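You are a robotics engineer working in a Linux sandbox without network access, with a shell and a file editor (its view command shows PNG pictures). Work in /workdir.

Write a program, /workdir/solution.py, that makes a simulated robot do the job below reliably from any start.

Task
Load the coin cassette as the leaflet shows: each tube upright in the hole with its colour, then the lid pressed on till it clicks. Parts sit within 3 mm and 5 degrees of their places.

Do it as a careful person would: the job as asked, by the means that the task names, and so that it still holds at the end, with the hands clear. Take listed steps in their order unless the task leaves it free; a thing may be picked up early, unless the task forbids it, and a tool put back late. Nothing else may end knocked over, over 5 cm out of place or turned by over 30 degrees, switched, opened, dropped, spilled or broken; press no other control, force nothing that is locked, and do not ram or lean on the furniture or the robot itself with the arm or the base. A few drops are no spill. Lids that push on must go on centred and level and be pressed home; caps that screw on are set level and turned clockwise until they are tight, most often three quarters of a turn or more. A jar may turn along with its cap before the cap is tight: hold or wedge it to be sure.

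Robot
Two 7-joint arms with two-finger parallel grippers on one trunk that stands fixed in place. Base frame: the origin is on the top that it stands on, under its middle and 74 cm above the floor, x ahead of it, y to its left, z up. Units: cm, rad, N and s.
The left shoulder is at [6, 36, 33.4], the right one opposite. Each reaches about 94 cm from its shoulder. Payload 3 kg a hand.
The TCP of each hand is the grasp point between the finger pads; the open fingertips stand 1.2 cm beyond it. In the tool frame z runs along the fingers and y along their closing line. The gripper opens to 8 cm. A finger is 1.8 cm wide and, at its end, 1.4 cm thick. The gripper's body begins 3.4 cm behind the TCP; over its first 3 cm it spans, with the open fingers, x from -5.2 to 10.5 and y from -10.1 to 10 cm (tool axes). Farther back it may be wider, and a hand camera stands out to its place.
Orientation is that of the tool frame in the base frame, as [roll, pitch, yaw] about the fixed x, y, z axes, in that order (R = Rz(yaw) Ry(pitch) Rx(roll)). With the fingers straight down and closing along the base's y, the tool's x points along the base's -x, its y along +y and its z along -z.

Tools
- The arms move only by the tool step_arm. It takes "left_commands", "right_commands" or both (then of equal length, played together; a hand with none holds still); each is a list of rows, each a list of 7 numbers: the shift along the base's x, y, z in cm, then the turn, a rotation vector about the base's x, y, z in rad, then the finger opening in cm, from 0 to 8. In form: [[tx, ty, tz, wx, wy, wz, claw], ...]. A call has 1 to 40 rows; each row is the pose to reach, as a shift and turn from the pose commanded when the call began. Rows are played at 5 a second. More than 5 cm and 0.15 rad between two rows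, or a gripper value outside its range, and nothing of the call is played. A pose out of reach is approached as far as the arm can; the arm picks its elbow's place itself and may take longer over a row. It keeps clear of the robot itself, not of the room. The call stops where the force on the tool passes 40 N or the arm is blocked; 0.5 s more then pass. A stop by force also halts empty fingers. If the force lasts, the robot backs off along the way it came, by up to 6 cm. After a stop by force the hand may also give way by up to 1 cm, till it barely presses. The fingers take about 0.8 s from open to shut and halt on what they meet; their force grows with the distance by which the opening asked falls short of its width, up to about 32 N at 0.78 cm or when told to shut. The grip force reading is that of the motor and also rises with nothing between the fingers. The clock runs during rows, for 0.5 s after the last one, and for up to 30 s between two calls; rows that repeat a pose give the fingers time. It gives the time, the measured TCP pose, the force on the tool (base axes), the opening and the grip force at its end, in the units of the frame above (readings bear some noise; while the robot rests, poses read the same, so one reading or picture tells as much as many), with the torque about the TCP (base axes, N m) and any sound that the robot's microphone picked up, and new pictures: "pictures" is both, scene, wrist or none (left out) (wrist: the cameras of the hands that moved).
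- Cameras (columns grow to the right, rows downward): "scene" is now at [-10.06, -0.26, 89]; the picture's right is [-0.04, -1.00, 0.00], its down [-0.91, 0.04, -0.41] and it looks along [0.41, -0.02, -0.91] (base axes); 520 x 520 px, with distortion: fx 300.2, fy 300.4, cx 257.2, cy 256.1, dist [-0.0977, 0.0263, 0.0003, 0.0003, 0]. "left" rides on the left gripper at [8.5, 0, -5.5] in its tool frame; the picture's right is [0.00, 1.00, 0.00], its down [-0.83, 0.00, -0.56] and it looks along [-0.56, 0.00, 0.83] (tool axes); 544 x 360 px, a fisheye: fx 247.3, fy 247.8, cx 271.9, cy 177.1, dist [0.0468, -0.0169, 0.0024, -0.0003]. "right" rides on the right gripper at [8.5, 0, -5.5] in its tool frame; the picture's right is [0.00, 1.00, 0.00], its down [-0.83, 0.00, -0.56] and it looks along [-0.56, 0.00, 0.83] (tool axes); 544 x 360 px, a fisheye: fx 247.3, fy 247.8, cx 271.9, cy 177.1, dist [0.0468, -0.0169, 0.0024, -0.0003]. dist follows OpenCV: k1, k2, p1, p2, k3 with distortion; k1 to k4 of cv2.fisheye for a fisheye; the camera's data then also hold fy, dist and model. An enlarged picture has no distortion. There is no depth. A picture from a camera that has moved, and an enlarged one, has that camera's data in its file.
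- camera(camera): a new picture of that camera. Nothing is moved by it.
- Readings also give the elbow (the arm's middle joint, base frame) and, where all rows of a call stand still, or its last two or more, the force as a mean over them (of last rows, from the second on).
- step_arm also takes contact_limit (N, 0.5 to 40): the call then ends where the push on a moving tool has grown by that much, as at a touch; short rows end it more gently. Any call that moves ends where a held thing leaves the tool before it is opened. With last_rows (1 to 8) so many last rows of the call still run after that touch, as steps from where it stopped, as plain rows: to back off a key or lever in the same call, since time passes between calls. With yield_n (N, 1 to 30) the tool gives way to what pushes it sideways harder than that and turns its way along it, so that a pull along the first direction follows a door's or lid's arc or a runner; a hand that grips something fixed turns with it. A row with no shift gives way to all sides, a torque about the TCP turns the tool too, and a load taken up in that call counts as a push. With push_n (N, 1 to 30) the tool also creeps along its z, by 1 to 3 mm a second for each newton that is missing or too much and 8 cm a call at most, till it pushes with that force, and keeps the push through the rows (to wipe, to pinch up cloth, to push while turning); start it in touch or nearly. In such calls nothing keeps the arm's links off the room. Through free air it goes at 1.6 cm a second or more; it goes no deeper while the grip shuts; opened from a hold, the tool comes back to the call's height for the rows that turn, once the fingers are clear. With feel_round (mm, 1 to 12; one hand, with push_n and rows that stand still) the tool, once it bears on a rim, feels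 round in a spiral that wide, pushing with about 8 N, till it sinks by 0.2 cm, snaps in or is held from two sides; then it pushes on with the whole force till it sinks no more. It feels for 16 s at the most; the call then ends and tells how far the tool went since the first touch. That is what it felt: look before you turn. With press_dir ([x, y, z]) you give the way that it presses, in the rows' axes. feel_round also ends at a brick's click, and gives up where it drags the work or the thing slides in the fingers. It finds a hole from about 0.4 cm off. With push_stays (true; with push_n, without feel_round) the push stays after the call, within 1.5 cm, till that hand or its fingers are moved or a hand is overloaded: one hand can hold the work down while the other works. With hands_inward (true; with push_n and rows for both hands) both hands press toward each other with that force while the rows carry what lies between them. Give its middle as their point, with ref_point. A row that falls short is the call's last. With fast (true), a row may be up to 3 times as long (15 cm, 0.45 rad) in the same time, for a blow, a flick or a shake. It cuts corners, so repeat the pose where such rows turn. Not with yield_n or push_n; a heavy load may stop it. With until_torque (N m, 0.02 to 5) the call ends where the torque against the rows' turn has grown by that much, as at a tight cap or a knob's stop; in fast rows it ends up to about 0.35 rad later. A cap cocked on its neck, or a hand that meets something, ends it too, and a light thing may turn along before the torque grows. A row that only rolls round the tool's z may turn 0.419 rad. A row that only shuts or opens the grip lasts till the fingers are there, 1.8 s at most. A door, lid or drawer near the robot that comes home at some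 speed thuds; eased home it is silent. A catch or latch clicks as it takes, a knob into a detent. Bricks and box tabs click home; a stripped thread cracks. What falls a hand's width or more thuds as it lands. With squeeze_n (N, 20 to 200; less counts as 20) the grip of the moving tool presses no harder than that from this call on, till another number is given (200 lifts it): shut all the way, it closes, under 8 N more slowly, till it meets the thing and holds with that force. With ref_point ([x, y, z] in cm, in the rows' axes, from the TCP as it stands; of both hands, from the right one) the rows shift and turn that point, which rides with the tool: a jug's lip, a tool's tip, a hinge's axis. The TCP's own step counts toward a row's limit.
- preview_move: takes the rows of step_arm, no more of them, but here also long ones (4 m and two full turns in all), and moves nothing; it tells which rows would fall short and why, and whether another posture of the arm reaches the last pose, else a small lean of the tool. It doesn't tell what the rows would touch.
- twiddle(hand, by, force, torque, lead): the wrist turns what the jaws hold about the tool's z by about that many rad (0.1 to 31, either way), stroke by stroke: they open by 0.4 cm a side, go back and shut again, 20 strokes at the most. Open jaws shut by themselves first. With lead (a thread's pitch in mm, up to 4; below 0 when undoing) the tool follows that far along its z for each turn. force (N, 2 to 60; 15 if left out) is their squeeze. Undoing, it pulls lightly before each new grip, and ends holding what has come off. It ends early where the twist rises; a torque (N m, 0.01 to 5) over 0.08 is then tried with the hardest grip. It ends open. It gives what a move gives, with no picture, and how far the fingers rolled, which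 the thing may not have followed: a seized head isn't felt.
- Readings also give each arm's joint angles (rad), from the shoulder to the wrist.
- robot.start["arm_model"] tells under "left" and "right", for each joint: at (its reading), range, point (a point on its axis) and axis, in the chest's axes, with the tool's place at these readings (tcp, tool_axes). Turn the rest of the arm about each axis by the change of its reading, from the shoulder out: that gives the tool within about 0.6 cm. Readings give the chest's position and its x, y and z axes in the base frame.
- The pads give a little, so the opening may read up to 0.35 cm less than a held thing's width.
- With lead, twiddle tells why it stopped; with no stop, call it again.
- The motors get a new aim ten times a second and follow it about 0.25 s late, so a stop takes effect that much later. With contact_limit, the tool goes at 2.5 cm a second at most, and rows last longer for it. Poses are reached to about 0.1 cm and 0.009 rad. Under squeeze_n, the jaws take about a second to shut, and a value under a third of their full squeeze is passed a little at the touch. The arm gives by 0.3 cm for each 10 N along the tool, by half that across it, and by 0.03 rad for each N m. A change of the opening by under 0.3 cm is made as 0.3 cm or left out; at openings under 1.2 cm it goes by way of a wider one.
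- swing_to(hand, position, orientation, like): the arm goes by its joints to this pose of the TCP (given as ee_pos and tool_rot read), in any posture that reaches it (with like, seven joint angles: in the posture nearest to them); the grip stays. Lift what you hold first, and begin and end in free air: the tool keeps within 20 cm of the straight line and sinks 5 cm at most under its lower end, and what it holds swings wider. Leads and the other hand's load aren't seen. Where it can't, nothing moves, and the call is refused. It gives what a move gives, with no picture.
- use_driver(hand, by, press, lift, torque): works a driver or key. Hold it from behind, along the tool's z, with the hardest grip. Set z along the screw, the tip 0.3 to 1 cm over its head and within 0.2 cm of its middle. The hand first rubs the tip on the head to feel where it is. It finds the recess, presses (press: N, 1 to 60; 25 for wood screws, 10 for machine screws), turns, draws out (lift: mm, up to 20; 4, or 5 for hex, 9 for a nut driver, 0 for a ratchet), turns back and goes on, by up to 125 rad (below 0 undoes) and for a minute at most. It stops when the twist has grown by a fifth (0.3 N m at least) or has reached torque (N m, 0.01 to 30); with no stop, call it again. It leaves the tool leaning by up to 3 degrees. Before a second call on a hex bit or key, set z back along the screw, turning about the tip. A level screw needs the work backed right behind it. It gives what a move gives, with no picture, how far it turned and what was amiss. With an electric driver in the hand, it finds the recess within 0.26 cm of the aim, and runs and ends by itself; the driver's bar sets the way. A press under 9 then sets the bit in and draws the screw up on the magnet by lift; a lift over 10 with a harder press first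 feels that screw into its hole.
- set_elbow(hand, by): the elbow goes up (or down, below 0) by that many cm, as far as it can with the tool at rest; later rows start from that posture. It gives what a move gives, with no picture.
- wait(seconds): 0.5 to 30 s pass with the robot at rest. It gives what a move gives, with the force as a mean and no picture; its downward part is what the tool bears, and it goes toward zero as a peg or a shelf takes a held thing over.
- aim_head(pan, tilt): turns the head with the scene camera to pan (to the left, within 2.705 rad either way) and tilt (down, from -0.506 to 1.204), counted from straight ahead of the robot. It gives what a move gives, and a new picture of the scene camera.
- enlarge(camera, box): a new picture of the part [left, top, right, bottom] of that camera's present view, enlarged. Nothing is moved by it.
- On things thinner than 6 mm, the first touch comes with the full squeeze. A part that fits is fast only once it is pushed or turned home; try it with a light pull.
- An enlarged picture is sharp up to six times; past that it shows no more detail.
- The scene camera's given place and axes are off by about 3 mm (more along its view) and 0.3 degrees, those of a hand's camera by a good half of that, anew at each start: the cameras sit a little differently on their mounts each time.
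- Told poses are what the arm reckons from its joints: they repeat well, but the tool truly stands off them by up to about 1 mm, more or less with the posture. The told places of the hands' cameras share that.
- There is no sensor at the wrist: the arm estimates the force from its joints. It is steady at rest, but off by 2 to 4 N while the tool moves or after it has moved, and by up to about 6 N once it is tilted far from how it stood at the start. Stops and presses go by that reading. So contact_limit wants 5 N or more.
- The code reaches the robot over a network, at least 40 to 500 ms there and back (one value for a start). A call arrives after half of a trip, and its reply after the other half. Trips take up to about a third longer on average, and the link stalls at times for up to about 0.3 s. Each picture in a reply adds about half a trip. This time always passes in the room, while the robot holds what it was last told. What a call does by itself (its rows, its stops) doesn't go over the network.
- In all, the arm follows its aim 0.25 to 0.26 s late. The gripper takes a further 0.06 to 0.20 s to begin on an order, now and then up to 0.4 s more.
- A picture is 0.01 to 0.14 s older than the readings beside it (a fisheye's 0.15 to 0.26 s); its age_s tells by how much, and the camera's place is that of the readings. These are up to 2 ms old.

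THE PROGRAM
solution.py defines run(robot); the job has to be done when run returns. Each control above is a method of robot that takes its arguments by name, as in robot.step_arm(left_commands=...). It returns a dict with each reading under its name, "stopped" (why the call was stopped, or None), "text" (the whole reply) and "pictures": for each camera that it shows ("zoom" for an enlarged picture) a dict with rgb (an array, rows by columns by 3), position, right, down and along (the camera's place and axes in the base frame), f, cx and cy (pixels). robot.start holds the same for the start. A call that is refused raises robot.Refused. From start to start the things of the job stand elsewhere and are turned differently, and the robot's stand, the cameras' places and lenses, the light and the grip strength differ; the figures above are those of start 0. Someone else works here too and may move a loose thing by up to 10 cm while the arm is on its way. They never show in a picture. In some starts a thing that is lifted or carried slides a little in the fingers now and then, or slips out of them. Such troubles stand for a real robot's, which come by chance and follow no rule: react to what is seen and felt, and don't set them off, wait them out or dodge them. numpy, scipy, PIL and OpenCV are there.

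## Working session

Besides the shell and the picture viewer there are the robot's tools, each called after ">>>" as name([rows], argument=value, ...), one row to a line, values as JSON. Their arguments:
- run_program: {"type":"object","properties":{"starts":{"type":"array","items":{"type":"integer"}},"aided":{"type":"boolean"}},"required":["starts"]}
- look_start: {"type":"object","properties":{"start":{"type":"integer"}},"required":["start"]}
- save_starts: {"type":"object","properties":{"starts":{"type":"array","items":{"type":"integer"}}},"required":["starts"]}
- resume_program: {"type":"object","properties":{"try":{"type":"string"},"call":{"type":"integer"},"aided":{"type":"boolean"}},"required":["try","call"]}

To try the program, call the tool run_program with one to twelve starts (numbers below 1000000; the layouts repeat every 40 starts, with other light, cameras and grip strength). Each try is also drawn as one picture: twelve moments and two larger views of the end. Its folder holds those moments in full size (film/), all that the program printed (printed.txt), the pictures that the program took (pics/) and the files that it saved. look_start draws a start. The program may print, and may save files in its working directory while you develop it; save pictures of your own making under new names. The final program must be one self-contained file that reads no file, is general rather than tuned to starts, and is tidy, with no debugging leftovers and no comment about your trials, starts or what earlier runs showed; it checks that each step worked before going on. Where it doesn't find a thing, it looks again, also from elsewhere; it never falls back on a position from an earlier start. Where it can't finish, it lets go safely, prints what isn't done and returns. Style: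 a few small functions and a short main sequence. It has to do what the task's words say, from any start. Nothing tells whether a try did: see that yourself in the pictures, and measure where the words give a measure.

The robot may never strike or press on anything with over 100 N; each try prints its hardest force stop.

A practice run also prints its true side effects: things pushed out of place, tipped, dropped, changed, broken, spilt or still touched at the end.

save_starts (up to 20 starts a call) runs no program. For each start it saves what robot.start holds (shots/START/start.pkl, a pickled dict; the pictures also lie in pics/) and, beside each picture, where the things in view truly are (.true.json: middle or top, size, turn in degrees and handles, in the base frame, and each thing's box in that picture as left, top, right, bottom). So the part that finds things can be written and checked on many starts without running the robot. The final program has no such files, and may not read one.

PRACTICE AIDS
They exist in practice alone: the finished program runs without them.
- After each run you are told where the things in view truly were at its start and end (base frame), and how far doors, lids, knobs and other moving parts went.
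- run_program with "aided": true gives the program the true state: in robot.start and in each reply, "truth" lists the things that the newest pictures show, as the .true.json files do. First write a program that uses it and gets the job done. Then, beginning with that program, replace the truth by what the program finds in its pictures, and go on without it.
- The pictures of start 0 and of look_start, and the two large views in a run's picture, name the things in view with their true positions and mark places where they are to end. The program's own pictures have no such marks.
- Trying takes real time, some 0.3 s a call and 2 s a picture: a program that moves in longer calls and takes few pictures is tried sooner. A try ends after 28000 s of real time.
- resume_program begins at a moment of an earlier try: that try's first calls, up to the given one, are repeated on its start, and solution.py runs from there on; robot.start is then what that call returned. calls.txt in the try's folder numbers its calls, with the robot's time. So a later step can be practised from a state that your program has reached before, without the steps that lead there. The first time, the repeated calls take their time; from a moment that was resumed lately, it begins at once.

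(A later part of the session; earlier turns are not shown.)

```bash
cd /workdir && ls && wc -l src/*.py && cat src/a_shapes.py src/b_see.py
```

```text
base.py
build.sh
bundle.py
cam.py
cls.py
colstat.py
e.py
exp1.py
exp2.py
exp3.py
exp4.py
exp5.py
lg.sh
lidrect.py
mcview.py
mkcache.py
mont.py
ov.py
pics
pk.py
prog.py
runs
scenes.pkl
shots
slides.py
slips.py
solution.py
src
src_v1
src_v2
src_v3
src_v4
start0
sub.py
sv.py
t_all.py
t_cmp.py
t_fix.py
t_frame.py
t_hand.py
t_hue.py
t_ik.py
t_lid.py
t_map.py
t_mc.py
t_plan.py
t_plan2.py
t_prev.py
t_refit.py
t_sc.py
t_scene.py
t_seat.py
t_seat2.py
t_shove.py
t_survey.py
t_swing.py
t_tape.py
t_true.py
t_vote.py
t_vote2.py
t_vote3.py
t_why.py
t_why2.py
tile.py
tmp.py
top.py
truth.py
v
  250 src/a_shapes.py
  159 src/b_see.py
  163 src/c_arm.py
  109 src/d_scene.py
  275 src/e_plan.py
  250 src/f_steps.py
   11 src/x_collect.py
   25 src/x_drift.py
   18 src/x_hand.py
   25 src/x_post.py
   25 src/x_prev.py
   36 src/x_push.py
   63 src/z_dbg.py
 1409 total
"""Load the coin cassette: each tube into the hole of its colour, then the lid.

Lengths are in cm. A pose is (x, y, z, roll, pitch, yaw) in the base frame.
A hand's pose has its x toward the hand camera and its z toward the wrist.
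"""
from collections import Counter, namedtuple
from contextlib import suppress
from copy import copy
from functools import partial
from itertools import islice, product

import cv2
import numpy as np
from scipy.spatial.transform import Rotation

# ---------------------------------------------------------------- geometry


def pose_at(x=0., y=0., z=0., roll=0., pitch=0., yaw=0.):
    """One pose, or an array of poses where the arguments are arrays."""
    return np.stack(np.broadcast_arrays(x, y, z, roll, pitch, yaw), -1).astype(float)


def grid(*axes):
    """All combinations of the given values, one in each row."""
    return np.array(list(product(*map(np.atleast_1d, axes))), float)


def axes_of(pose):
    return Rotation.from_euler('xyz', pose[..., 3:]).as_matrix()


def to_base(pose, points):
    return points @ axes_of(pose).swapaxes(-1, -2) + pose[..., None, :3]


def to_local(pose, points):
    return (points - pose[:3]) @ axes_of(pose)


def unit(v):
    return v / (np.linalg.norm(v, axis=-1, keepdims=True) + 1e-9)


def wrapped(angle, period=2 * np.pi):
    return (angle + period / 2) % period - period / 2


def grip_of(hands, things):
    """How things sit in hands: their place in the hand's axes and the difference in angles."""
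    offset = (things - hands)[..., None, :3] @ axes_of(hands)
    return np.concatenate([offset[..., 0, :], (things - hands)[..., 3:]], -1)


def thing_in(hands, grip):
    return np.concatenate([to_base(hands, grip[None, :3])[..., 0, :], hands[..., 3:] + grip[3:]], -1)


def hand_for(things, grips):
    hands = things - grips
    hands[..., 4] = wrapped(hands[..., 4])
    hands[..., :3] = things[..., :3] - (axes_of(hands) @ grips[..., :3, None])[..., 0]
    return hands


def box(x, y, z):
    """A box as its low and its high corner. One number stands for plus and minus."""
    return np.array([(-r, r) if np.isscalar(r) else r for r in (x, y, z)], float).T


def path(*corners, step=.5):
    """Points along straight lines, each with the direction of its line."""
    parts = []
    for a, b in zip(np.array(corners, float), np.array(corners[1:], float)):
        n = int(np.linalg.norm(b - a) / step) + 1
        along = (np.arange(n)[:, None] + .5) / n
        parts.append(np.c_[a + along * (b - a), np.tile(unit(b - a), (n, 1))])
    return np.vstack(parts)


def rectangle(x, y, z, step=.5):
    (x0, y0, _), (x1, y1, _) = box(x, y, 0)
    return path((x0, y0, z), (x1, y0, z), (x1, y1, z), (x0, y1, z), (x0, y0, z), step=step)


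def circle(x, y, z, radius, n=20):
    c, s = np.cos(np.arange(n) * 2 * np.pi / n), np.sin(np.arange(n) * 2 * np.pi / n)
    return np.c_[x + radius * c, y + radius * s, np.full(n, z), -s, c, np.zeros(n)]


# ---------------------------------------------------------------- the things

# Tube radii, in the order of the leaflet and of the holes. A tube's z points to its coin.
TUBES = dict(purple=1.468, yellow=1.342, green=1.392, orange=1.292, blue=1.168, red=1.242)
HALF = 5.25                                     # half the length of a tube
HOLES = {name: (k - 2.5) * 3.8 for k, name in enumerate(TUBES)}
ROW, PIN = .4, 12.3                             # y of the holes and x of the pins in the frame
PLATE, BLOCK, POST, PIN_TOP = .85, 4.2, 11.9, 12.85
SEATS = {name: np.array([x, ROW, 1.2 + HALF]) for name, x in HOLES.items()}
HOLES_IN = {'frame': np.array(list(SEATS.values())), **dict.fromkeys(('stand 1', 'stand 2'), grid((-4.8, 0, 4.8), 0, .7 + HALF))}
SEATS['lid'] = np.array([0, ROW, POST + .8])
PATCH = grid((-2, 2), (-3.4, -1.4), (PLATE, BLOCK))     # round the colour patches before a hole
LEAN = .5                                       # of the leaflet, per cm of height

ROUND = (*TUBES, 'tape', 'base', 'shoulder')
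SOLIDS = {name: [box(r, r, HALF)] for name, r in TUBES.items()}
SOLIDS.update(
    table=[box(300, 300, (-50, 0))],
    wall=[box((0, 50), 300, 300)],
    pole=[box(3.5, 3.5, (0, 5)), box((-4, 6.4), 2, (9, 13)), box((-12, 1.5), 1.5, (0, 100))],
    margin=[box((-12, 4), 4, (15, 100))],       # round the pole, which a pressing arm does not avoid by itself
    base=[box(8.5, 8.5, (0, 42)), box(11.5, 11.5, (21, 42))],
    shoulder=[box(12.5, 12.5, (21, 45))],
    hand=[box((-5.2, 1.3), 10.1, (3.4, 9)), box(1, (1.5, 3.8), (-1.2, 3.4)), box(1, (-3.8, -1.5), (-1.2, 3.4))],
    tape=[box(6, 6, (0, 2.5))],
    lid=[box(13.4, 2.1, .8)],
    stand=[box(8, 3.6, (0, .7)), box(7.2, 2.5, (0, 2.7))],
    leaflet=[box((LEAN * z, 19.3), 21, (0, z + 2.5)) for z in np.arange(0, 26, 2)],
    frame=[box(13.9, 4.35, (0, PLATE)), box(13.15, (-1.5, 2.3), (0, BLOCK)),
           box((11.42, 13.15), (-1.5, 2.3), (0, POST)), box((-13.15, -11.42), (-1.5, 2.3), (0, POST))]
    + [box((x - .4, x + .4), (0, .8), (0, PIN_TOP)) for x in (-PIN, PIN)])

# Hue in degrees, saturation and brightness, each from and to, with the mat as white balance.
COLOURS = dict(
    purple=(250, 320, .16, 1, .1, 9), yellow=(42, 66, .6, 1, .3, 9), green=(85, 160, .42, 1, .15, 9),
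    orange=(21, 38, .72, 1, .3, 9), blue=(195, 245, .22, 1, .15, 9), red=(-20, 17, .55, 1, .2, 9),
    wood=(15, 42, .33, 1, .3, 9), mat=(85, 135, .16, .36, .55, 9), dark=(-30, 330, 0, .4, 0, .55),
    grey=(-30, 330, 0, .13, 0, 9), pale=(-30, 330, 0, .18, .75, 9))


def on_leaflet(y, z):
    return grid(0, y, z) @ [[1, 0, 0], [0, 1, 0], [LEAN, 0, 1]]


def tube_look(name, r):
    """A tube as seen from its y side. Its window and its label hide some of the colour."""
    def bands(angles, zs, radius):
        return np.array([[(radius * np.sin(a), radius * np.cos(a), z) for a in angles] for z in zs])

    return [(name, .7, bands((-1, -.5, 0, .5, 1), np.linspace(-5, 3.5, 8), .85 * r)),
            (name, .3, bands((-1, -.5, 0, .5, 1), np.linspace(-5, 5, 8), .85 * r).reshape(-1, 3)),
            ('mat', -.5, grid((-.7 * r, .7 * r), 0, np.linspace(-5, 5, 9))),
            ('mat', -.4, np.r_[circle(0, 0, -5, .7 * r, 6), circle(0, 0, 5, .7 * r, 6)][:, :3]),
            (name, -1, grid((-r - 2, -r - .5, r + .5, r + 2), 0, np.linspace(-7, 7, 7))),
            (name, -.3, grid((-.5, .5), (-r, r), (-6.5, 6.5)))]


# How things look: groups of points, each with a colour that speaks for or against.
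# Where a group comes in bands, the best point of each band counts.
LOOKS = {name: tube_look(name, r) for name, r in TUBES.items()}
LOOKS.update(
    lid=[('grey', .7, rectangle(12.9, 1.6, .8, 2.5)[:, :3]),
         ('mat', -.3, rectangle(12.9, 1.6, .8, 2.5)[:, :3]),
         ('mat', .3, rectangle(14, 2.7, 0, 2.5)[:, :3]),
         ('grey', -.7, rectangle(15, 3.7, 0, 2.5)[:, :3])],
    stand=[('wood', 1, rectangle(7.3, 2.9, 1, 2)[:, :3]),
           ('wood', -1, rectangle(8.8, 4.4, 1, 2)[:, :3])],
    tape=[('blue', 1, circle(0, 0, 2.4, 4.8)[:, :3]),
          ('blue', -1, circle(0, 0, 2.4, 2)[:, :3]),
          ('blue', -.5, circle(0, 0, 1.2, 7)[:, :3])],
    leaflet=[('pale', 1, on_leaflet(np.linspace(-20, 20, 11), (1, 25.5))),
             ('pale', .5, on_leaflet((-20, 20), np.linspace(1, 25, 7))),
             ('pale', -1, on_leaflet(np.linspace(-20, 20, 11), (-1.5, 28))),
             ('pale', -.5, on_leaflet((-22.5, 22.5), np.linspace(1, 25, 7)))],
    frame=[('dark', .4, np.r_[grid(np.linspace(-PIN, PIN, 9), (-1, 1.8), BLOCK),
                              grid((-PIN, PIN), (-1, 1.8), (7, 9, 11.5))]),
           ('pale', .5, grid(np.linspace(-13, 13, 9), (-3.8, 2.9, 3.8), PLATE)),
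           ('mat', -.3, rectangle(13.4, 3.8, PLATE, 3)[:, :3]),
           ('mat', .3, rectangle(14.5, 5, 0, 3)[:, :3])]
    + [(name, .1, grid((x - .8, x + .8), -2.35, PLATE)) for name, x in HOLES.items()])

# The edges by which the frame and the lid are measured.
EDGES = dict(
    lid=np.vstack([rectangle(13.4, 2.1, .8)] + [circle(x, 0, .8, .44, 12) for x in (-PIN, PIN)]
                  + [rectangle((x - .16, x + .16), 1.38, .8, .3) for x in HOLES.values()]),
    frame=np.vstack(
        [rectangle(13.9, 4.35, PLATE, .7), rectangle(11.42, (-1.52, 2.32), BLOCK, .7)]
        + [rectangle((x - 1.5, x + 1.5), (-3, -1.7), PLATE) for x in HOLES.values()]
        + [circle(x, ROW, BLOCK - .15, TUBES[name] + .05) for name, x in HOLES.items()]
        + [rectangle(sorted((11.42 * side, 13.15 * side)), (-1.5, 2.3), POST, .4) for side in (-1, 1)]
        + [path((x, y, BLOCK), (x, y, POST), step=.8) for x, y in grid((-13.15, -11.42, 11.42, 13.15), (-1.5, 2.3))]))


def edges(name, eye):
    """Points on a thing's edges with their directions, for an eye given in its own axes."""
    if name not in TUBES:
        return EDGES[name]
    r = TUBES[name]
    angles = np.arctan2(eye[1], eye[0]) + np.array([-1, 1]) * np.arccos(min(1, r / np.hypot(*eye[:2])))
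    sides = [path((x, y, .2 - HALF), (x, y, HALF - .2), step=.3) for x, y in r * np.c_[np.cos(angles), np.sin(angles)]]
    return np.vstack(sides + [circle(0, 0, z, r - .02, 40) for z in (.05 - HALF, HALF - .05)])


def hull(name):
    """Points all round a tube or the lid."""
    if name in TUBES:
        return np.vstack([circle(0, 0, z, TUBES[name], 6)[:, :3] for z in np.linspace(-HALF, HALF, 6)])
    return np.vstack([rectangle(13.4, 2.1, z, 1.5)[:, :3] for z in (-.8, .8)])


def width_of(name):
    return 2 * TUBES.get(name, 2.1)


def is_standing(name, pose):
    return name in TUBES and abs(pose[4]) < .1


def laid_flat(name, pose):
    """The pose of a thing at rest on the mat: a tube that does not stand lies."""
    pitch = 0 if name == 'lid' or is_standing(name, pose) else np.pi / 2 * np.sign(pose[4])
    return pose_at(*pose[:2], .8 if name == 'lid' else TUBES[name] if pitch else HALF, 0, pitch, pose[5])


def flipped(pose):
    return pose + pose_at(pitch=wrapped(pose[4] + np.pi) - pose[4])


def hand_points(opening):
    """Points all round the fingers, the body, the camera and the wrist of a hand."""
    pads = np.array([-1, 1])[:, None] * (opening / 2 + np.array([0, 1.4, 2.7]))
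    return np.vstack(
        [grid((-.9, .9), pads[:, :2].ravel(), (-1.2, .4)), grid((-1, 1), pads[:, 2], 2),
         grid(np.linspace(-2.3, 2.3, 4), np.linspace(-10.1, 10.1, 13), 3.4),
         grid(np.r_[-5.2, -3.7, 3.7:11:1.8], np.linspace(-2.2, 2.2, 4), 3.8), grid((-5.2, 10.9), (-2.2, 0, 2.2), (6, 8.5))]
        + [rectangle(2.5, 10.2, z, 2)[:, :3] for z in (6, 8.5, 11.3, 14)]
        + [circle(0, 0, z, 5, 14)[:, :3] for z in np.arange(10.5, 29, 3)])


def gap(things, points, pad=0.):
    """Distance from each point to the nearest of the things, which are widened by pad."""
    flat, nearest = points.reshape(-1, 3), np.full(points.shape[:-1], 20.).ravel()
    for name, pose in things.items():
        solids = np.array(SOLIDS[name.split()[0]]) + np.array([[-pad, -pad, 0], [pad, pad, 0]])
        local = to_local(pose, flat)
        if name.split()[0] in ROUND:
            local = np.c_[np.hypot(local[:, 0], local[:, 1]), np.zeros(len(local)), local[:, 2]]
        near = np.flatnonzero(((local > solids[:, 0].min(0) - 9) & (local < solids[:, 1].max(0) + 9)).all(1))
        for low, high in solids:
            out = np.maximum(low - local[near], local[near] - high)
            nearest[near] = np.minimum(nearest[near], np.linalg.norm(out.clip(0), axis=1) + out.max(1).clip(max=0))
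    return nearest.reshape(points.shape[:-1])


def without(things, *names):
    return {name: pose for name, pose in things.items() if name not in names}


def seat_of(name, frame):
    return np.r_[to_base(frame, SEATS[name][None])[0], frame[3:]]


# ---------------------------------------------------------------- seeing

TABLE = grid(np.arange(-4, 76, 1.25), np.arange(-65, 66, 1.25))


class View:
    """A picture with its camera and a map for each colour."""

    def __init__(self, picture):
        self.picture = picture
        self.eye = np.array(picture['position'], float)
        self.axes = np.array([picture[k] for k in ('right', 'down', 'along')], float)
        rgb = cv2.GaussianBlur(picture['rgb'].astype(np.float32), (0, 0), .7) + 1
        hue, saturation, value = cv2.split(cv2.cvtColor(rgb, cv2.COLOR_RGB2HSV))
        mat = (abs(hue - 108) < 35) & (abs(saturation - .24) < .12) & (value > 30)
        rgb *= (.8, 1, .77) / np.median(rgb[mat], 0) if mat.mean() > .02 else 1 / np.median(rgb)
        self.tint = np.log(rgb) - np.log(rgb).mean(2, keepdims=True)
        hsv = cv2.cvtColor(rgb, cv2.COLOR_RGB2HSV)
        hsv[..., 0] = (hsv[..., 0] + 30) % 360 - 30
        self.maps = {name: cv2.GaussianBlur(
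            np.float32(cv2.inRange(hsv, np.float32(c[::2]), np.float32(c[1::2])) > 0), (0, 0), 1)
            for name, c in COLOURS.items()}

    def within(self, pose):
        """The same view, in the axes of this pose."""
        view = copy(self)
        view.eye, view.axes = to_local(pose, self.eye), self.axes @ axes_of(pose)
        return view

    def ignoring(self, parts):
        """The same view without these colours, each within the outline of its points."""
        view = copy(self)
        view.maps = dict(self.maps)
        for name, points in parts.items():
            view.maps[name] = cv2.fillConvexPoly(self.maps[name].copy(), cv2.convexHull(np.int32(self.pixels(points))), 0)
        return view

    def pixels(self, points):
        p = self.picture
        x, y, z = np.moveaxis(np.float32((points - self.eye) @ self.axes.T), -1, 0)
        k1, k2 = np.float32(p['dist'][:2]) if p.get('model') in ('fisheye', 'radial') else (0, 0)
        off = np.hypot(x, y) + 1e-6
        r = np.arctan2(off, z) if p.get('model') == 'fisheye' else off / np.maximum(z, 1)
        scale = r * (1 + r * r * (k1 + k2 * r * r)) / off
        return np.stack([p['f'] * scale * x + p['cx'], p.get('fy', p['f']) * scale * y + p['cy']], -1)

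    def sample(self, image, points):
        """The image's values at an array of rows of points."""
        return cv2.remap(image, np.float32(self.pixels(points)), None, cv2.INTER_LINEAR)

    def colour(self, name, points):
        return self.sample(self.maps[name], points)


def bare(views, points):
    """Whether some view shows the bare mat under each of these rows of points."""
    return np.max([view.colour('mat', points[..., :2] @ np.eye(2, 3)) for view in views], 0) > .6


def likeness(views, name, poses):
    """How much the pictures look like the thing at each pose: up to about 1 for each view."""
    score, axes = np.zeros(len(poses)), axes_of(poses)
    for view in views:
        if name in TUBES:
            side = unit(np.cross(view.eye - poses[:, :3], axes[..., 2]))
            axes = np.stack([side, np.cross(axes[..., 2], side), axes[..., 2]], -1)
        for colour, weight, points in LOOKS[name]:
            found = view.colour(colour, points.reshape(-1, 3) @ axes.swapaxes(1, 2) + poses[:, None, :3])
            score += weight * found.reshape(len(poses), len(points), -1).max(2).mean(1)
    return score


def climb(score, guess, spread, rounds=10):
    """Cross-entropy search for the best pose near the guess. Gives it and its score."""
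    rng, pose, steps = np.random.default_rng(0), guess, np.diag(spread)
    for _ in range(rounds):
        trials = pose + rng.normal(size=(250, len(steps))) @ steps
        strain = (((trials - guess) / (spread + 1e-9)) ** 2).sum(1)
        best = trials[np.argsort(score(trials) - .005 * strain)[-25:]]
        pose, steps = best.mean(0), (best - pose) / 5
    return pose, score(pose[None])[0]


def free_likeness(views, name, taken, poses):
    """The likeness, much lowered where the pose is inside one of the things already found."""
    core = grid(0, 0, (-4.2, 0, 4.2) if name in TUBES else 0)
    return likeness(views, name, poses) - 5 * (gap(taken, to_base(poses, core)).min(1) < .7)


def search(views, name, taken, height=0., pitch=0., turns=24, play=0.):
    """The best free pose for a thing at this height and pitch, give or take its play, and its score."""
    score = partial(free_likeness, views, name, taken)
    colour, _, points = LOOKS[name][0]
    cells = np.c_[TABLE, np.full(len(TABLE), height + points[..., 2].mean())]
    hits = sum(view.colour(colour, cells[None])[0] for view in views)
    if name == 'frame':                         # the tubes may hide its own colour
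        hits = 1. - bare(views, TABLE[None])[0]
    seeds = TABLE[hits >= min(.3, np.sort(hits)[-4])][:5000] if turns > 1 else TABLE
    poses = pose_at(*seeds.T[..., None], height, 0, pitch, np.arange(turns) * 2 * np.pi / turns).reshape(-1, 6)
    first = np.concatenate([score(part) for part in np.array_split(poses, len(poses) // 4000 + 1)])
    poses, spread = poses[np.argsort(-first)[:2000]], pose_at(.7, .7, yaw=.08 * (turns > 1)) + play
    by_area = np.sort(np.unique(poses[:, [0, 1, 5]] // (10, 10, np.pi), axis=0, return_index=True)[1])
    return best_of(climb(score, poses[k], spread, 8) for k in {0, 1, 2, *by_area[:6]})


def best_of(found):
    return max(found, key=lambda pose_score: pose_score[1])


def fit_edges(view, name, pose, spread, blur, others):
    """The nearby pose at which the thing's edges lie on the picture's, and the share that do."""
    lines = edges(name, to_local(pose, view.eye))
    points = to_base(pose, lines[:, :3])
    pixels = view.pixels(points)
    sight = points[:, None] + (view.eye - points)[:, None] * np.linspace(.015, .9, 80)[:, None]
    image = cv2.GaussianBlur(np.sqrt(np.float32(view.picture['rgb'])), (0, 0), blur)
    shown = (gap({**others, name: pose}, sight).min(1) > -.08) & (abs(pixels / image.shape[1::-1] - .5) < .48).all(1)
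    if shown.sum() < 30:
        return pose, 0
    along = unit(view.pixels(to_base(pose, lines[:, :3] + .05 * lines[:, 3:])) - pixels)[shown]
    slopes = [cv2.Sobel(image, -1, *order) for order in ((1, 0), (0, 1))]
    steepest = cv2.dilate(np.sqrt((slopes[0] ** 2 + slopes[1] ** 2).sum(2)), np.ones((int(6 * blur),) * 2))
    slopes = [slope / (cv2.GaussianBlur(steepest, (0, 0), blur)[..., None] + .6 / blur) for slope in slopes]

    def score(poses):
        right, down = (view.sample(slope, to_base(poses, lines[shown, :3])) for slope in slopes)
        return np.linalg.norm(right * along[:, 1:] - down * along[:, :1], axis=2).mean(1)

    return climb(score, pose, spread, 16)


def around(pose):
    """The pose and some close by, as guesses."""
    return pose + pose_at(*grid((0, -.4, .4), (0, -.4, .4)).T)


def measure(view, name, guesses, doubt, slack, others):
    """A thing's pose in a close picture: by colour within doubt, then by edges, also within slack."""
    rough, score = climb(partial(likeness, [view], name), guesses[0], doubt)
    fits = []
    for pose in (rough, *guesses):
        for spread, blur in ((doubt / 2, 4), (doubt / 4 + slack, 2), (doubt / 8 + slack / 2, 1.3)):
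            pose, quality = fit_edges(view, name, pose, spread, blur, others)
        fits.append((pose, quality))
    pose, quality = best_of(fits)
    if quality < (.6 if name in TUBES and score < .3 else .45 if name == 'frame' else .38):
        raise Retry(f'{name}: not where it was expected')
    return pose


def enlarged(robot, camera, lens, points):
    """A view, enlarged to hold these points of the lens's view."""
    size = np.array(lens.picture['rgb'].shape[1::-1])
    pixels = lens.pixels(points).clip(0, size)
    half = np.clip(np.ptp(pixels, axis=0).max() / 2 + 12, 45, size.min() / 2)
    middle = np.clip((pixels.min(0) + pixels.max(0)) / 2, half, size - half)
    return View(robot.enlarge(camera=camera, box=np.r_[middle - half, middle + half].tolist())['pictures']['zoom'])
```

```bash
cd /workdir && cat src/c_arm.py src/d_scene.py
```

```text
# ---------------------------------------------------------------- an arm

STRETCHED = .8                                  # the elbow's angle, under which it is not to go


class Retry(Exception):
    """A step did not work, so the table has to be looked at anew."""


def between(corners, length, turn):
    """Poses from one corner to the next, at most this far apart, without the first corner."""
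    parts = []
    for a, b in zip(corners, corners[1:]):
        n = int(max(np.linalg.norm((b - a)[:3]) / length, np.linalg.norm((b - a)[3:]) / turn)) + 1
        parts.append(np.linspace(a, b, n + 1)[1:])
    return np.vstack(parts)


class Arm:
    """One arm: its readings, the pose it was told (aim) and a model of its joints."""

    def __init__(self, robot, side):
        self.robot, self.side = robot, side
        self.sign = 1 if side == 'left' else -1
        self.model = {key: np.array(value) for key, value in robot.start['arm_model'][side].items()}
        self.chest = np.array(robot.start['chest position'])
        self.shoulder = self.chest + self.model['point'][0]
        self.rest = self.unwound(pose_at(30, 66 * self.sign, 42, 0, .15, np.pi / 2 * self.sign))
        self.opening, self.grip, self.clicked = 8., None, False
        self.aim = np.full(6, np.pi)
        self.read(robot.start)
        self.pose = self.aim = self.unwound(self.pose)
        self.lens = View(robot.start['pictures'][side]).within(self.pose)

    def read(self, reply):
        self.pose = np.r_[reply[self.side + '_ee_pos'], reply[self.side + '_tool_rot']]
        self.pose[3] = wrapped(self.pose[3] - np.pi)
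        self.pose[5] = self.aim[5] + wrapped(self.pose[5] - self.aim[5])
        self.width, self.stopped = reply[self.side + '_width'], reply.get('stopped')
        self.angles, self.elbow = np.array(reply[self.side + '_joint angles']), reply[self.side + '_elbow']
        self.clicked |= any(word in str(reply.get('heard')) for word in ('snap', 'click'))

    def bearing(self, poses):
        return np.arctan2(poses[..., 1] - self.shoulder[1], poses[..., 0] - self.shoulder[0])

    def unwound(self, poses):
        """The same poses, with the yaw counted from the middle of the last joint's range."""
        middle = self.bearing(poses) + np.pi + self.sign * self.model['range'][6].mean()
        return poses + pose_at(yaw=middle + wrapped(poses[..., 5] - middle) - poses[..., 5])

    def forward(self, angles):
        """TCP, hand axes, and a point and the axis of each joint, for rows of joint angles."""
        turn, shift, points, axes = np.eye(3)[None], np.tile(self.chest, (len(angles), 1)), [], []
        for point, axis, change in zip(self.model['point'], self.model['axis'], (angles - self.model['at']).T):
            points.append(shift + turn @ point)
            axes.append(np.broadcast_to(turn @ axis, shift.shape))
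            turn = turn @ Rotation.from_rotvec(np.outer(change, axis)).as_matrix()
            shift = points[-1] - turn @ point
        hand = turn @ (self.model['tool_axes'].T * (1, -1, -1))
        return shift + turn @ self.model['tcp'], hand, np.stack(points, 1), np.stack(axes, 1)

    def solve(self, poses):
        """Joint angles with the elbow up, their least distance from a limit, and points in the forearm."""
        angles = np.tile([0, 0, 0, 2., 0, 1.2, 0], (len(poses), 1))
        angles[:, 0] = -self.sign * self.bearing(poses)
        angles[:, 6] = self.sign * (poses[:, 5] - self.bearing(poses) - np.pi)
        wanted, free = axes_of(poses), [0, 1, 3, 4, 5, 6]
        for _ in range(14):
            tcp, hand, points, axes = self.forward(angles)
            miss = np.c_[(poses[:, :3] - tcp) / 30, Rotation.from_matrix(wanted @ hand.swapaxes(1, 2)).as_rotvec()]
            effect = np.concatenate([np.cross(axes, tcp[:, None] - points) / 30, axes], 2)[:, free]
            step = np.linalg.solve(effect @ effect.swapaxes(1, 2) + .003 * np.eye(6), effect @ miss[..., None])[..., 0]
            angles[:, free] += step / np.maximum(1, 2 * abs(step).max(1, keepdims=True))
        low, high = self.model['range'].T
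        room = np.minimum(np.minimum(angles - low, high - angles).min(1), angles[:, 3] - STRETCHED)
        elbow, wrist, fork = points[:, 3], points[:, 4], 5 * axes[:, 5]
        forearm = np.stack([(elbow + wrist) / 2, (elbow + 3 * wrist) / 4, wrist + fork, wrist - fork], 1)
        return angles, np.where(abs(miss).max(1) < .01, room, -1), forearm

    def rows(self, poses):
        turns = Rotation.from_matrix(axes_of(poses) @ axes_of(self.aim).T).as_rotvec()
        for last, turn in zip(turns, turns[1:]):
            if np.linalg.norm(turn - last) > np.pi:
                turn -= 2 * np.pi * unit(turn)
        rows = np.c_[poses[:, :3] - self.aim[:3], turns, np.full(len(poses), self.opening)]
        return {self.side + '_commands': rows.tolist()}

    def can_follow(self, corners):
        """Whether the robot itself expects to reach these poses in turn."""
        try:
            return 'every row is in reach' in self.robot.preview_move(
                **self.rows(between([self.aim, *corners], 100, .8)))['text']
        except self.robot.Refused:
            return False

    def play(self, poses, **options):
        """Go through the poses and tell whether the hand got to the last."""
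        for part in np.array_split(poses, (len(poses) - 1) // 32 + 1):
            self.read(self.robot.step_arm(**self.rows(part), **options))
            off = abs(self.pose - part[-1])
            on_aim = not self.stopped and off[:3].max() < .25 and off[3:].max() < .025
            self.aim = part[-1] if on_aim else self.pose
            if self.stopped or off[:3].max() > 1 or off[3:].max() > .08:
                return False
        return True

    def move(self, *corners):
        """Go from corner to corner through free air, easing in and out."""
        for corner in corners:
            steps = between([self.aim, corner], 4, .085)
            if abs(corner - self.aim).max() < 1e-3:
                continue
            share = np.r_[.25, .5 + np.arange(len(steps)) + .25, len(steps), len(steps)].clip(0, len(steps)) / len(steps)
            if not self.play(self.aim + np.outer(share, corner - self.aim)):
                raise Retry(self.stopped or f'the {self.side} hand fell short')

    def feel_to(self, pose, limit=8, step=.5):
        """Go to the pose slowly and tell whether nothing was in the way."""
        return self.play(between([self.aim, pose], step, .03), contact_limit=limit)

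    def push_down(self, force, shift=0., **options):
        """Bear down with this force, on the spot or along a shift."""
        poses = between([self.aim] * 6 + [self.aim + shift], .7, 1)
        self.play(poses, push_n=force, press_dir=[0, 0, -1], **options)
        self.aim = self.pose

    def set_fingers(self, opening):
        self.opening = opening
        self.play(np.tile(self.aim, (3, 1)))

    def holds(self, name):
        return self.opening == 0 and abs(self.width - width_of(name)) < .4

    def is_at_rest(self):
        return abs(self.aim - self.rest).max() < .3

    def raise_elbow(self):
        """Undo the sinking of the elbow that comes with long moves."""
        usual = self.forward(self.solve(self.aim[None])[0])[2][0, 3]
        if self.elbow[2] < usual[2] - 1:
            self.read(self.robot.set_elbow(hand=self.side, by=min(usual[2] - self.elbow[2], 20)))

    def swing_to(self, pose):
        """Go to the pose by the joints, into their usual posture, if the robot can."""
        with suppress(self.robot.Refused):
            reply = self.robot.swing_to(hand=self.side, position=pose[:3].tolist(), like=self.solve(pose[None])[0][0].tolist(),
                                        orientation=wrapped(pose[3:] + (np.pi, 0, 0)).tolist())
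            self.aim = pose
            self.read(reply)
            if self.stopped:
                self.aim = self.pose

    def swing_to_rest(self):
        """Bring hand and joints to their rest if they are far from it, by way of a place well off the wall."""
        if abs(self.angles - self.solve(self.rest[None])[0][0]).max() > 1 or not self.is_at_rest():
            self.swing_to(self.rest + pose_at(-17, 8 * self.sign, yaw=.5 * self.sign))
            self.swing_to(self.rest)

    def look_at(self, points):
        """An enlarged view of these points through the hand camera."""
        return enlarged(self.robot, self.side, self.lens, to_local(self.pose, points))


# ---------------------------------------------------------------- the table

UP = pose_at(z=1)
CHANCE = np.random.default_rng(1)               # so that a second attempt differs from the first
ROBOT = {'pole': pose_at(), 'base 1': pose_at(6, 36), 'base 2': pose_at(6, -36)}
# Name, turns to try and least score. The leaflet shows pictures of the frame, so it claims its place first.
FIXTURES = ('leaflet', 24, .8), ('frame', 36, 1), ('tape', 1, .6), ('stand 1', 24, .8), ('stand 2', 24, .8)


def coin_vote(view, name, pose):
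    """Above 0 where a tube's label, which is next to its coin, shows at its z end."""
    r, eye = TUBES[name], to_local(pose, view.eye)
    angles = np.arctan2(eye[1], eye[0]) + np.linspace(-1.25, 1.25, 14)
    bands = [[(r * np.cos(a), r * np.sin(a), z) for a in angles] for z in (-4.6, -4.35, -4.1, -2, 0, 2, 4.1, 4.35, 4.6)]
    tints = view.sample(view.tint, to_base(pose, np.array(bands)))
    own = np.median(tints[3:6], (0, 1))
    coloured = (tints @ own / (own @ own + .01)).clip(0, 1).mean(1)
    return coloured[:3].mean() - coloured[6:].mean()


class Scene:
    """The poses of the things that a set of views shows. Those named as loaded were felt to go home."""

    def __init__(self, views, loaded, thorough):
        self.views, self.loaded, self.thorough = views, loaded, thorough
        self.things, self.scores, self.seated, self.bare = {}, {}, [], partial(bare, views)
        for name, turns, least in FIXTURES:
            self.keep(name, *search(views, name.split()[0], self.things, turns=turns), least)
        if 'frame' not in self.things:
            return
        patches = {name: to_base(self.things['frame'], PATCH + (x, 0, 0)) for name, x in HOLES.items()}
        self.plain_views = [view.ignoring(patches) for view in views]
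        # The coins make red look partly orange, and orange partly yellow, so red claims its place first.
        for name in [*reversed(TUBES), 'lid']:
            self.keep(name, *self.find(name), .8 if name == 'lid' else .5)
        mat = TABLE[self.bare(TABLE[None])[0]]
        self.things.update(ROBOT, table=pose_at(), wall=pose_at(np.percentile(mat[:, 0], 99) + 1))

    def keep(self, name, pose, score, least):
        if score > least:
            self.things[name], self.scores[name] = pose, score

    def is_plain(self):
        """Whether all that matters was seen clearly."""
        return all(self.scores.get(name, 0) > .85 for name in ('frame', 'leaflet', 'stand 2', *SEATS))

    def having(self, name, pose):
        """The scene as it will be with one thing moved."""
        scene = copy(self)
        scene.things = {**self.things, name: pose}
        return scene

    def find_at_rest(self, name):
        """The best pose of a thing on the mat or in a hole, and its score."""
        look = self.plain_views, name, self.things
        if name == 'lid':
            return search(*look, .8, 0, 36)
        holes = [hole for thing in HOLES_IN if thing in self.things for hole in to_base(self.things[thing], HOLES_IN[thing])]
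        in_hole = partial(free_likeness, self.plain_views, name, without(self.things, *HOLES_IN))
        return best_of([search(*look, HALF, 0, 1), search(*look, TUBES[name], np.pi / 2)]
                       + [climb(in_hole, pose_at(*hole), pose_at(.2, .2), 6) for hole in holes])

    def find_askew(self, name):
        """The best pose of a thing that leans or lies on another, and its score less a handicap."""
        rests = grid((3, 6, 9, 13), (0, .4) if name == 'lid' else (.3, .9, 1.5))
        pose, score = best_of(
            search(self.plain_views, name, self.things, *rest, play=pose_at(z=1, pitch=.15)) for rest in rests)
        return pose, score - .1 * len(self.views)

    def is_seated(self, name, elsewhere):
        """Whether a thing is in its seat, where it is partly hidden, given its best score anywhere."""
        seen = likeness(self.views, name, seat_of(name, self.things['frame'])[None])[0] / len(self.views)
        elsewhere /= len(self.views)
        if name == 'lid':
            return name in self.loaded and seen > .25
        if name in self.loaded:
            return 'lid' in self.loaded or seen > 0 or elsewhere < .2
        return seen > max(.05, elsewhere - .15)

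    def find(self, name):
        """The pose of a tube or the lid, and its score."""
        pose, score = self.find_at_rest(name)
        if self.is_seated(name, score):
            self.seated.append(name)
            return seat_of(name, self.things['frame']), np.inf
        if self.thorough and score < .4 * len(self.views):
            pose, score = best_of([(pose, score), self.find_askew(name)])
        if name in TUBES and abs(pose[4]) > 1 and sum(coin_vote(view, name, pose) for view in self.views) < 0:
            pose = flipped(pose)
        return pose, score


def survey(robot, arms, head, loaded, thorough):
    """Look over the table from the head and the resting hands, and from more places if that leaves a doubt."""
    views = [enlarged(robot, 'scene', head, grid((-2, 62), (-10 * arm.sign, 54 * arm.sign), 0)) for arm in arms]
    views += [arm.look_at(grid((2, 58), (40 * arm.sign, -5 * arm.sign), 0)) for arm in arms]
    if not thorough and (scene := Scene(views, loaded, False)).is_plain():
        return scene
    for arm in arms:
        for lookout in (pose_at(4, -38 * arm.sign), pose_at(10, -20 * arm.sign, pitch=.5)):
            arm.move(arm.rest + lookout + pose_at(*CHANCE.random(2) * (6, -6 * arm.sign)))
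            views.append(View(robot.camera(camera=arm.side)['pictures'][arm.side]))
        arm.move(arm.rest)
    scene = Scene(views, loaded, True)
    if 'frame' not in scene.things:
        raise Retry('frame: not to be seen')
    return scene
```

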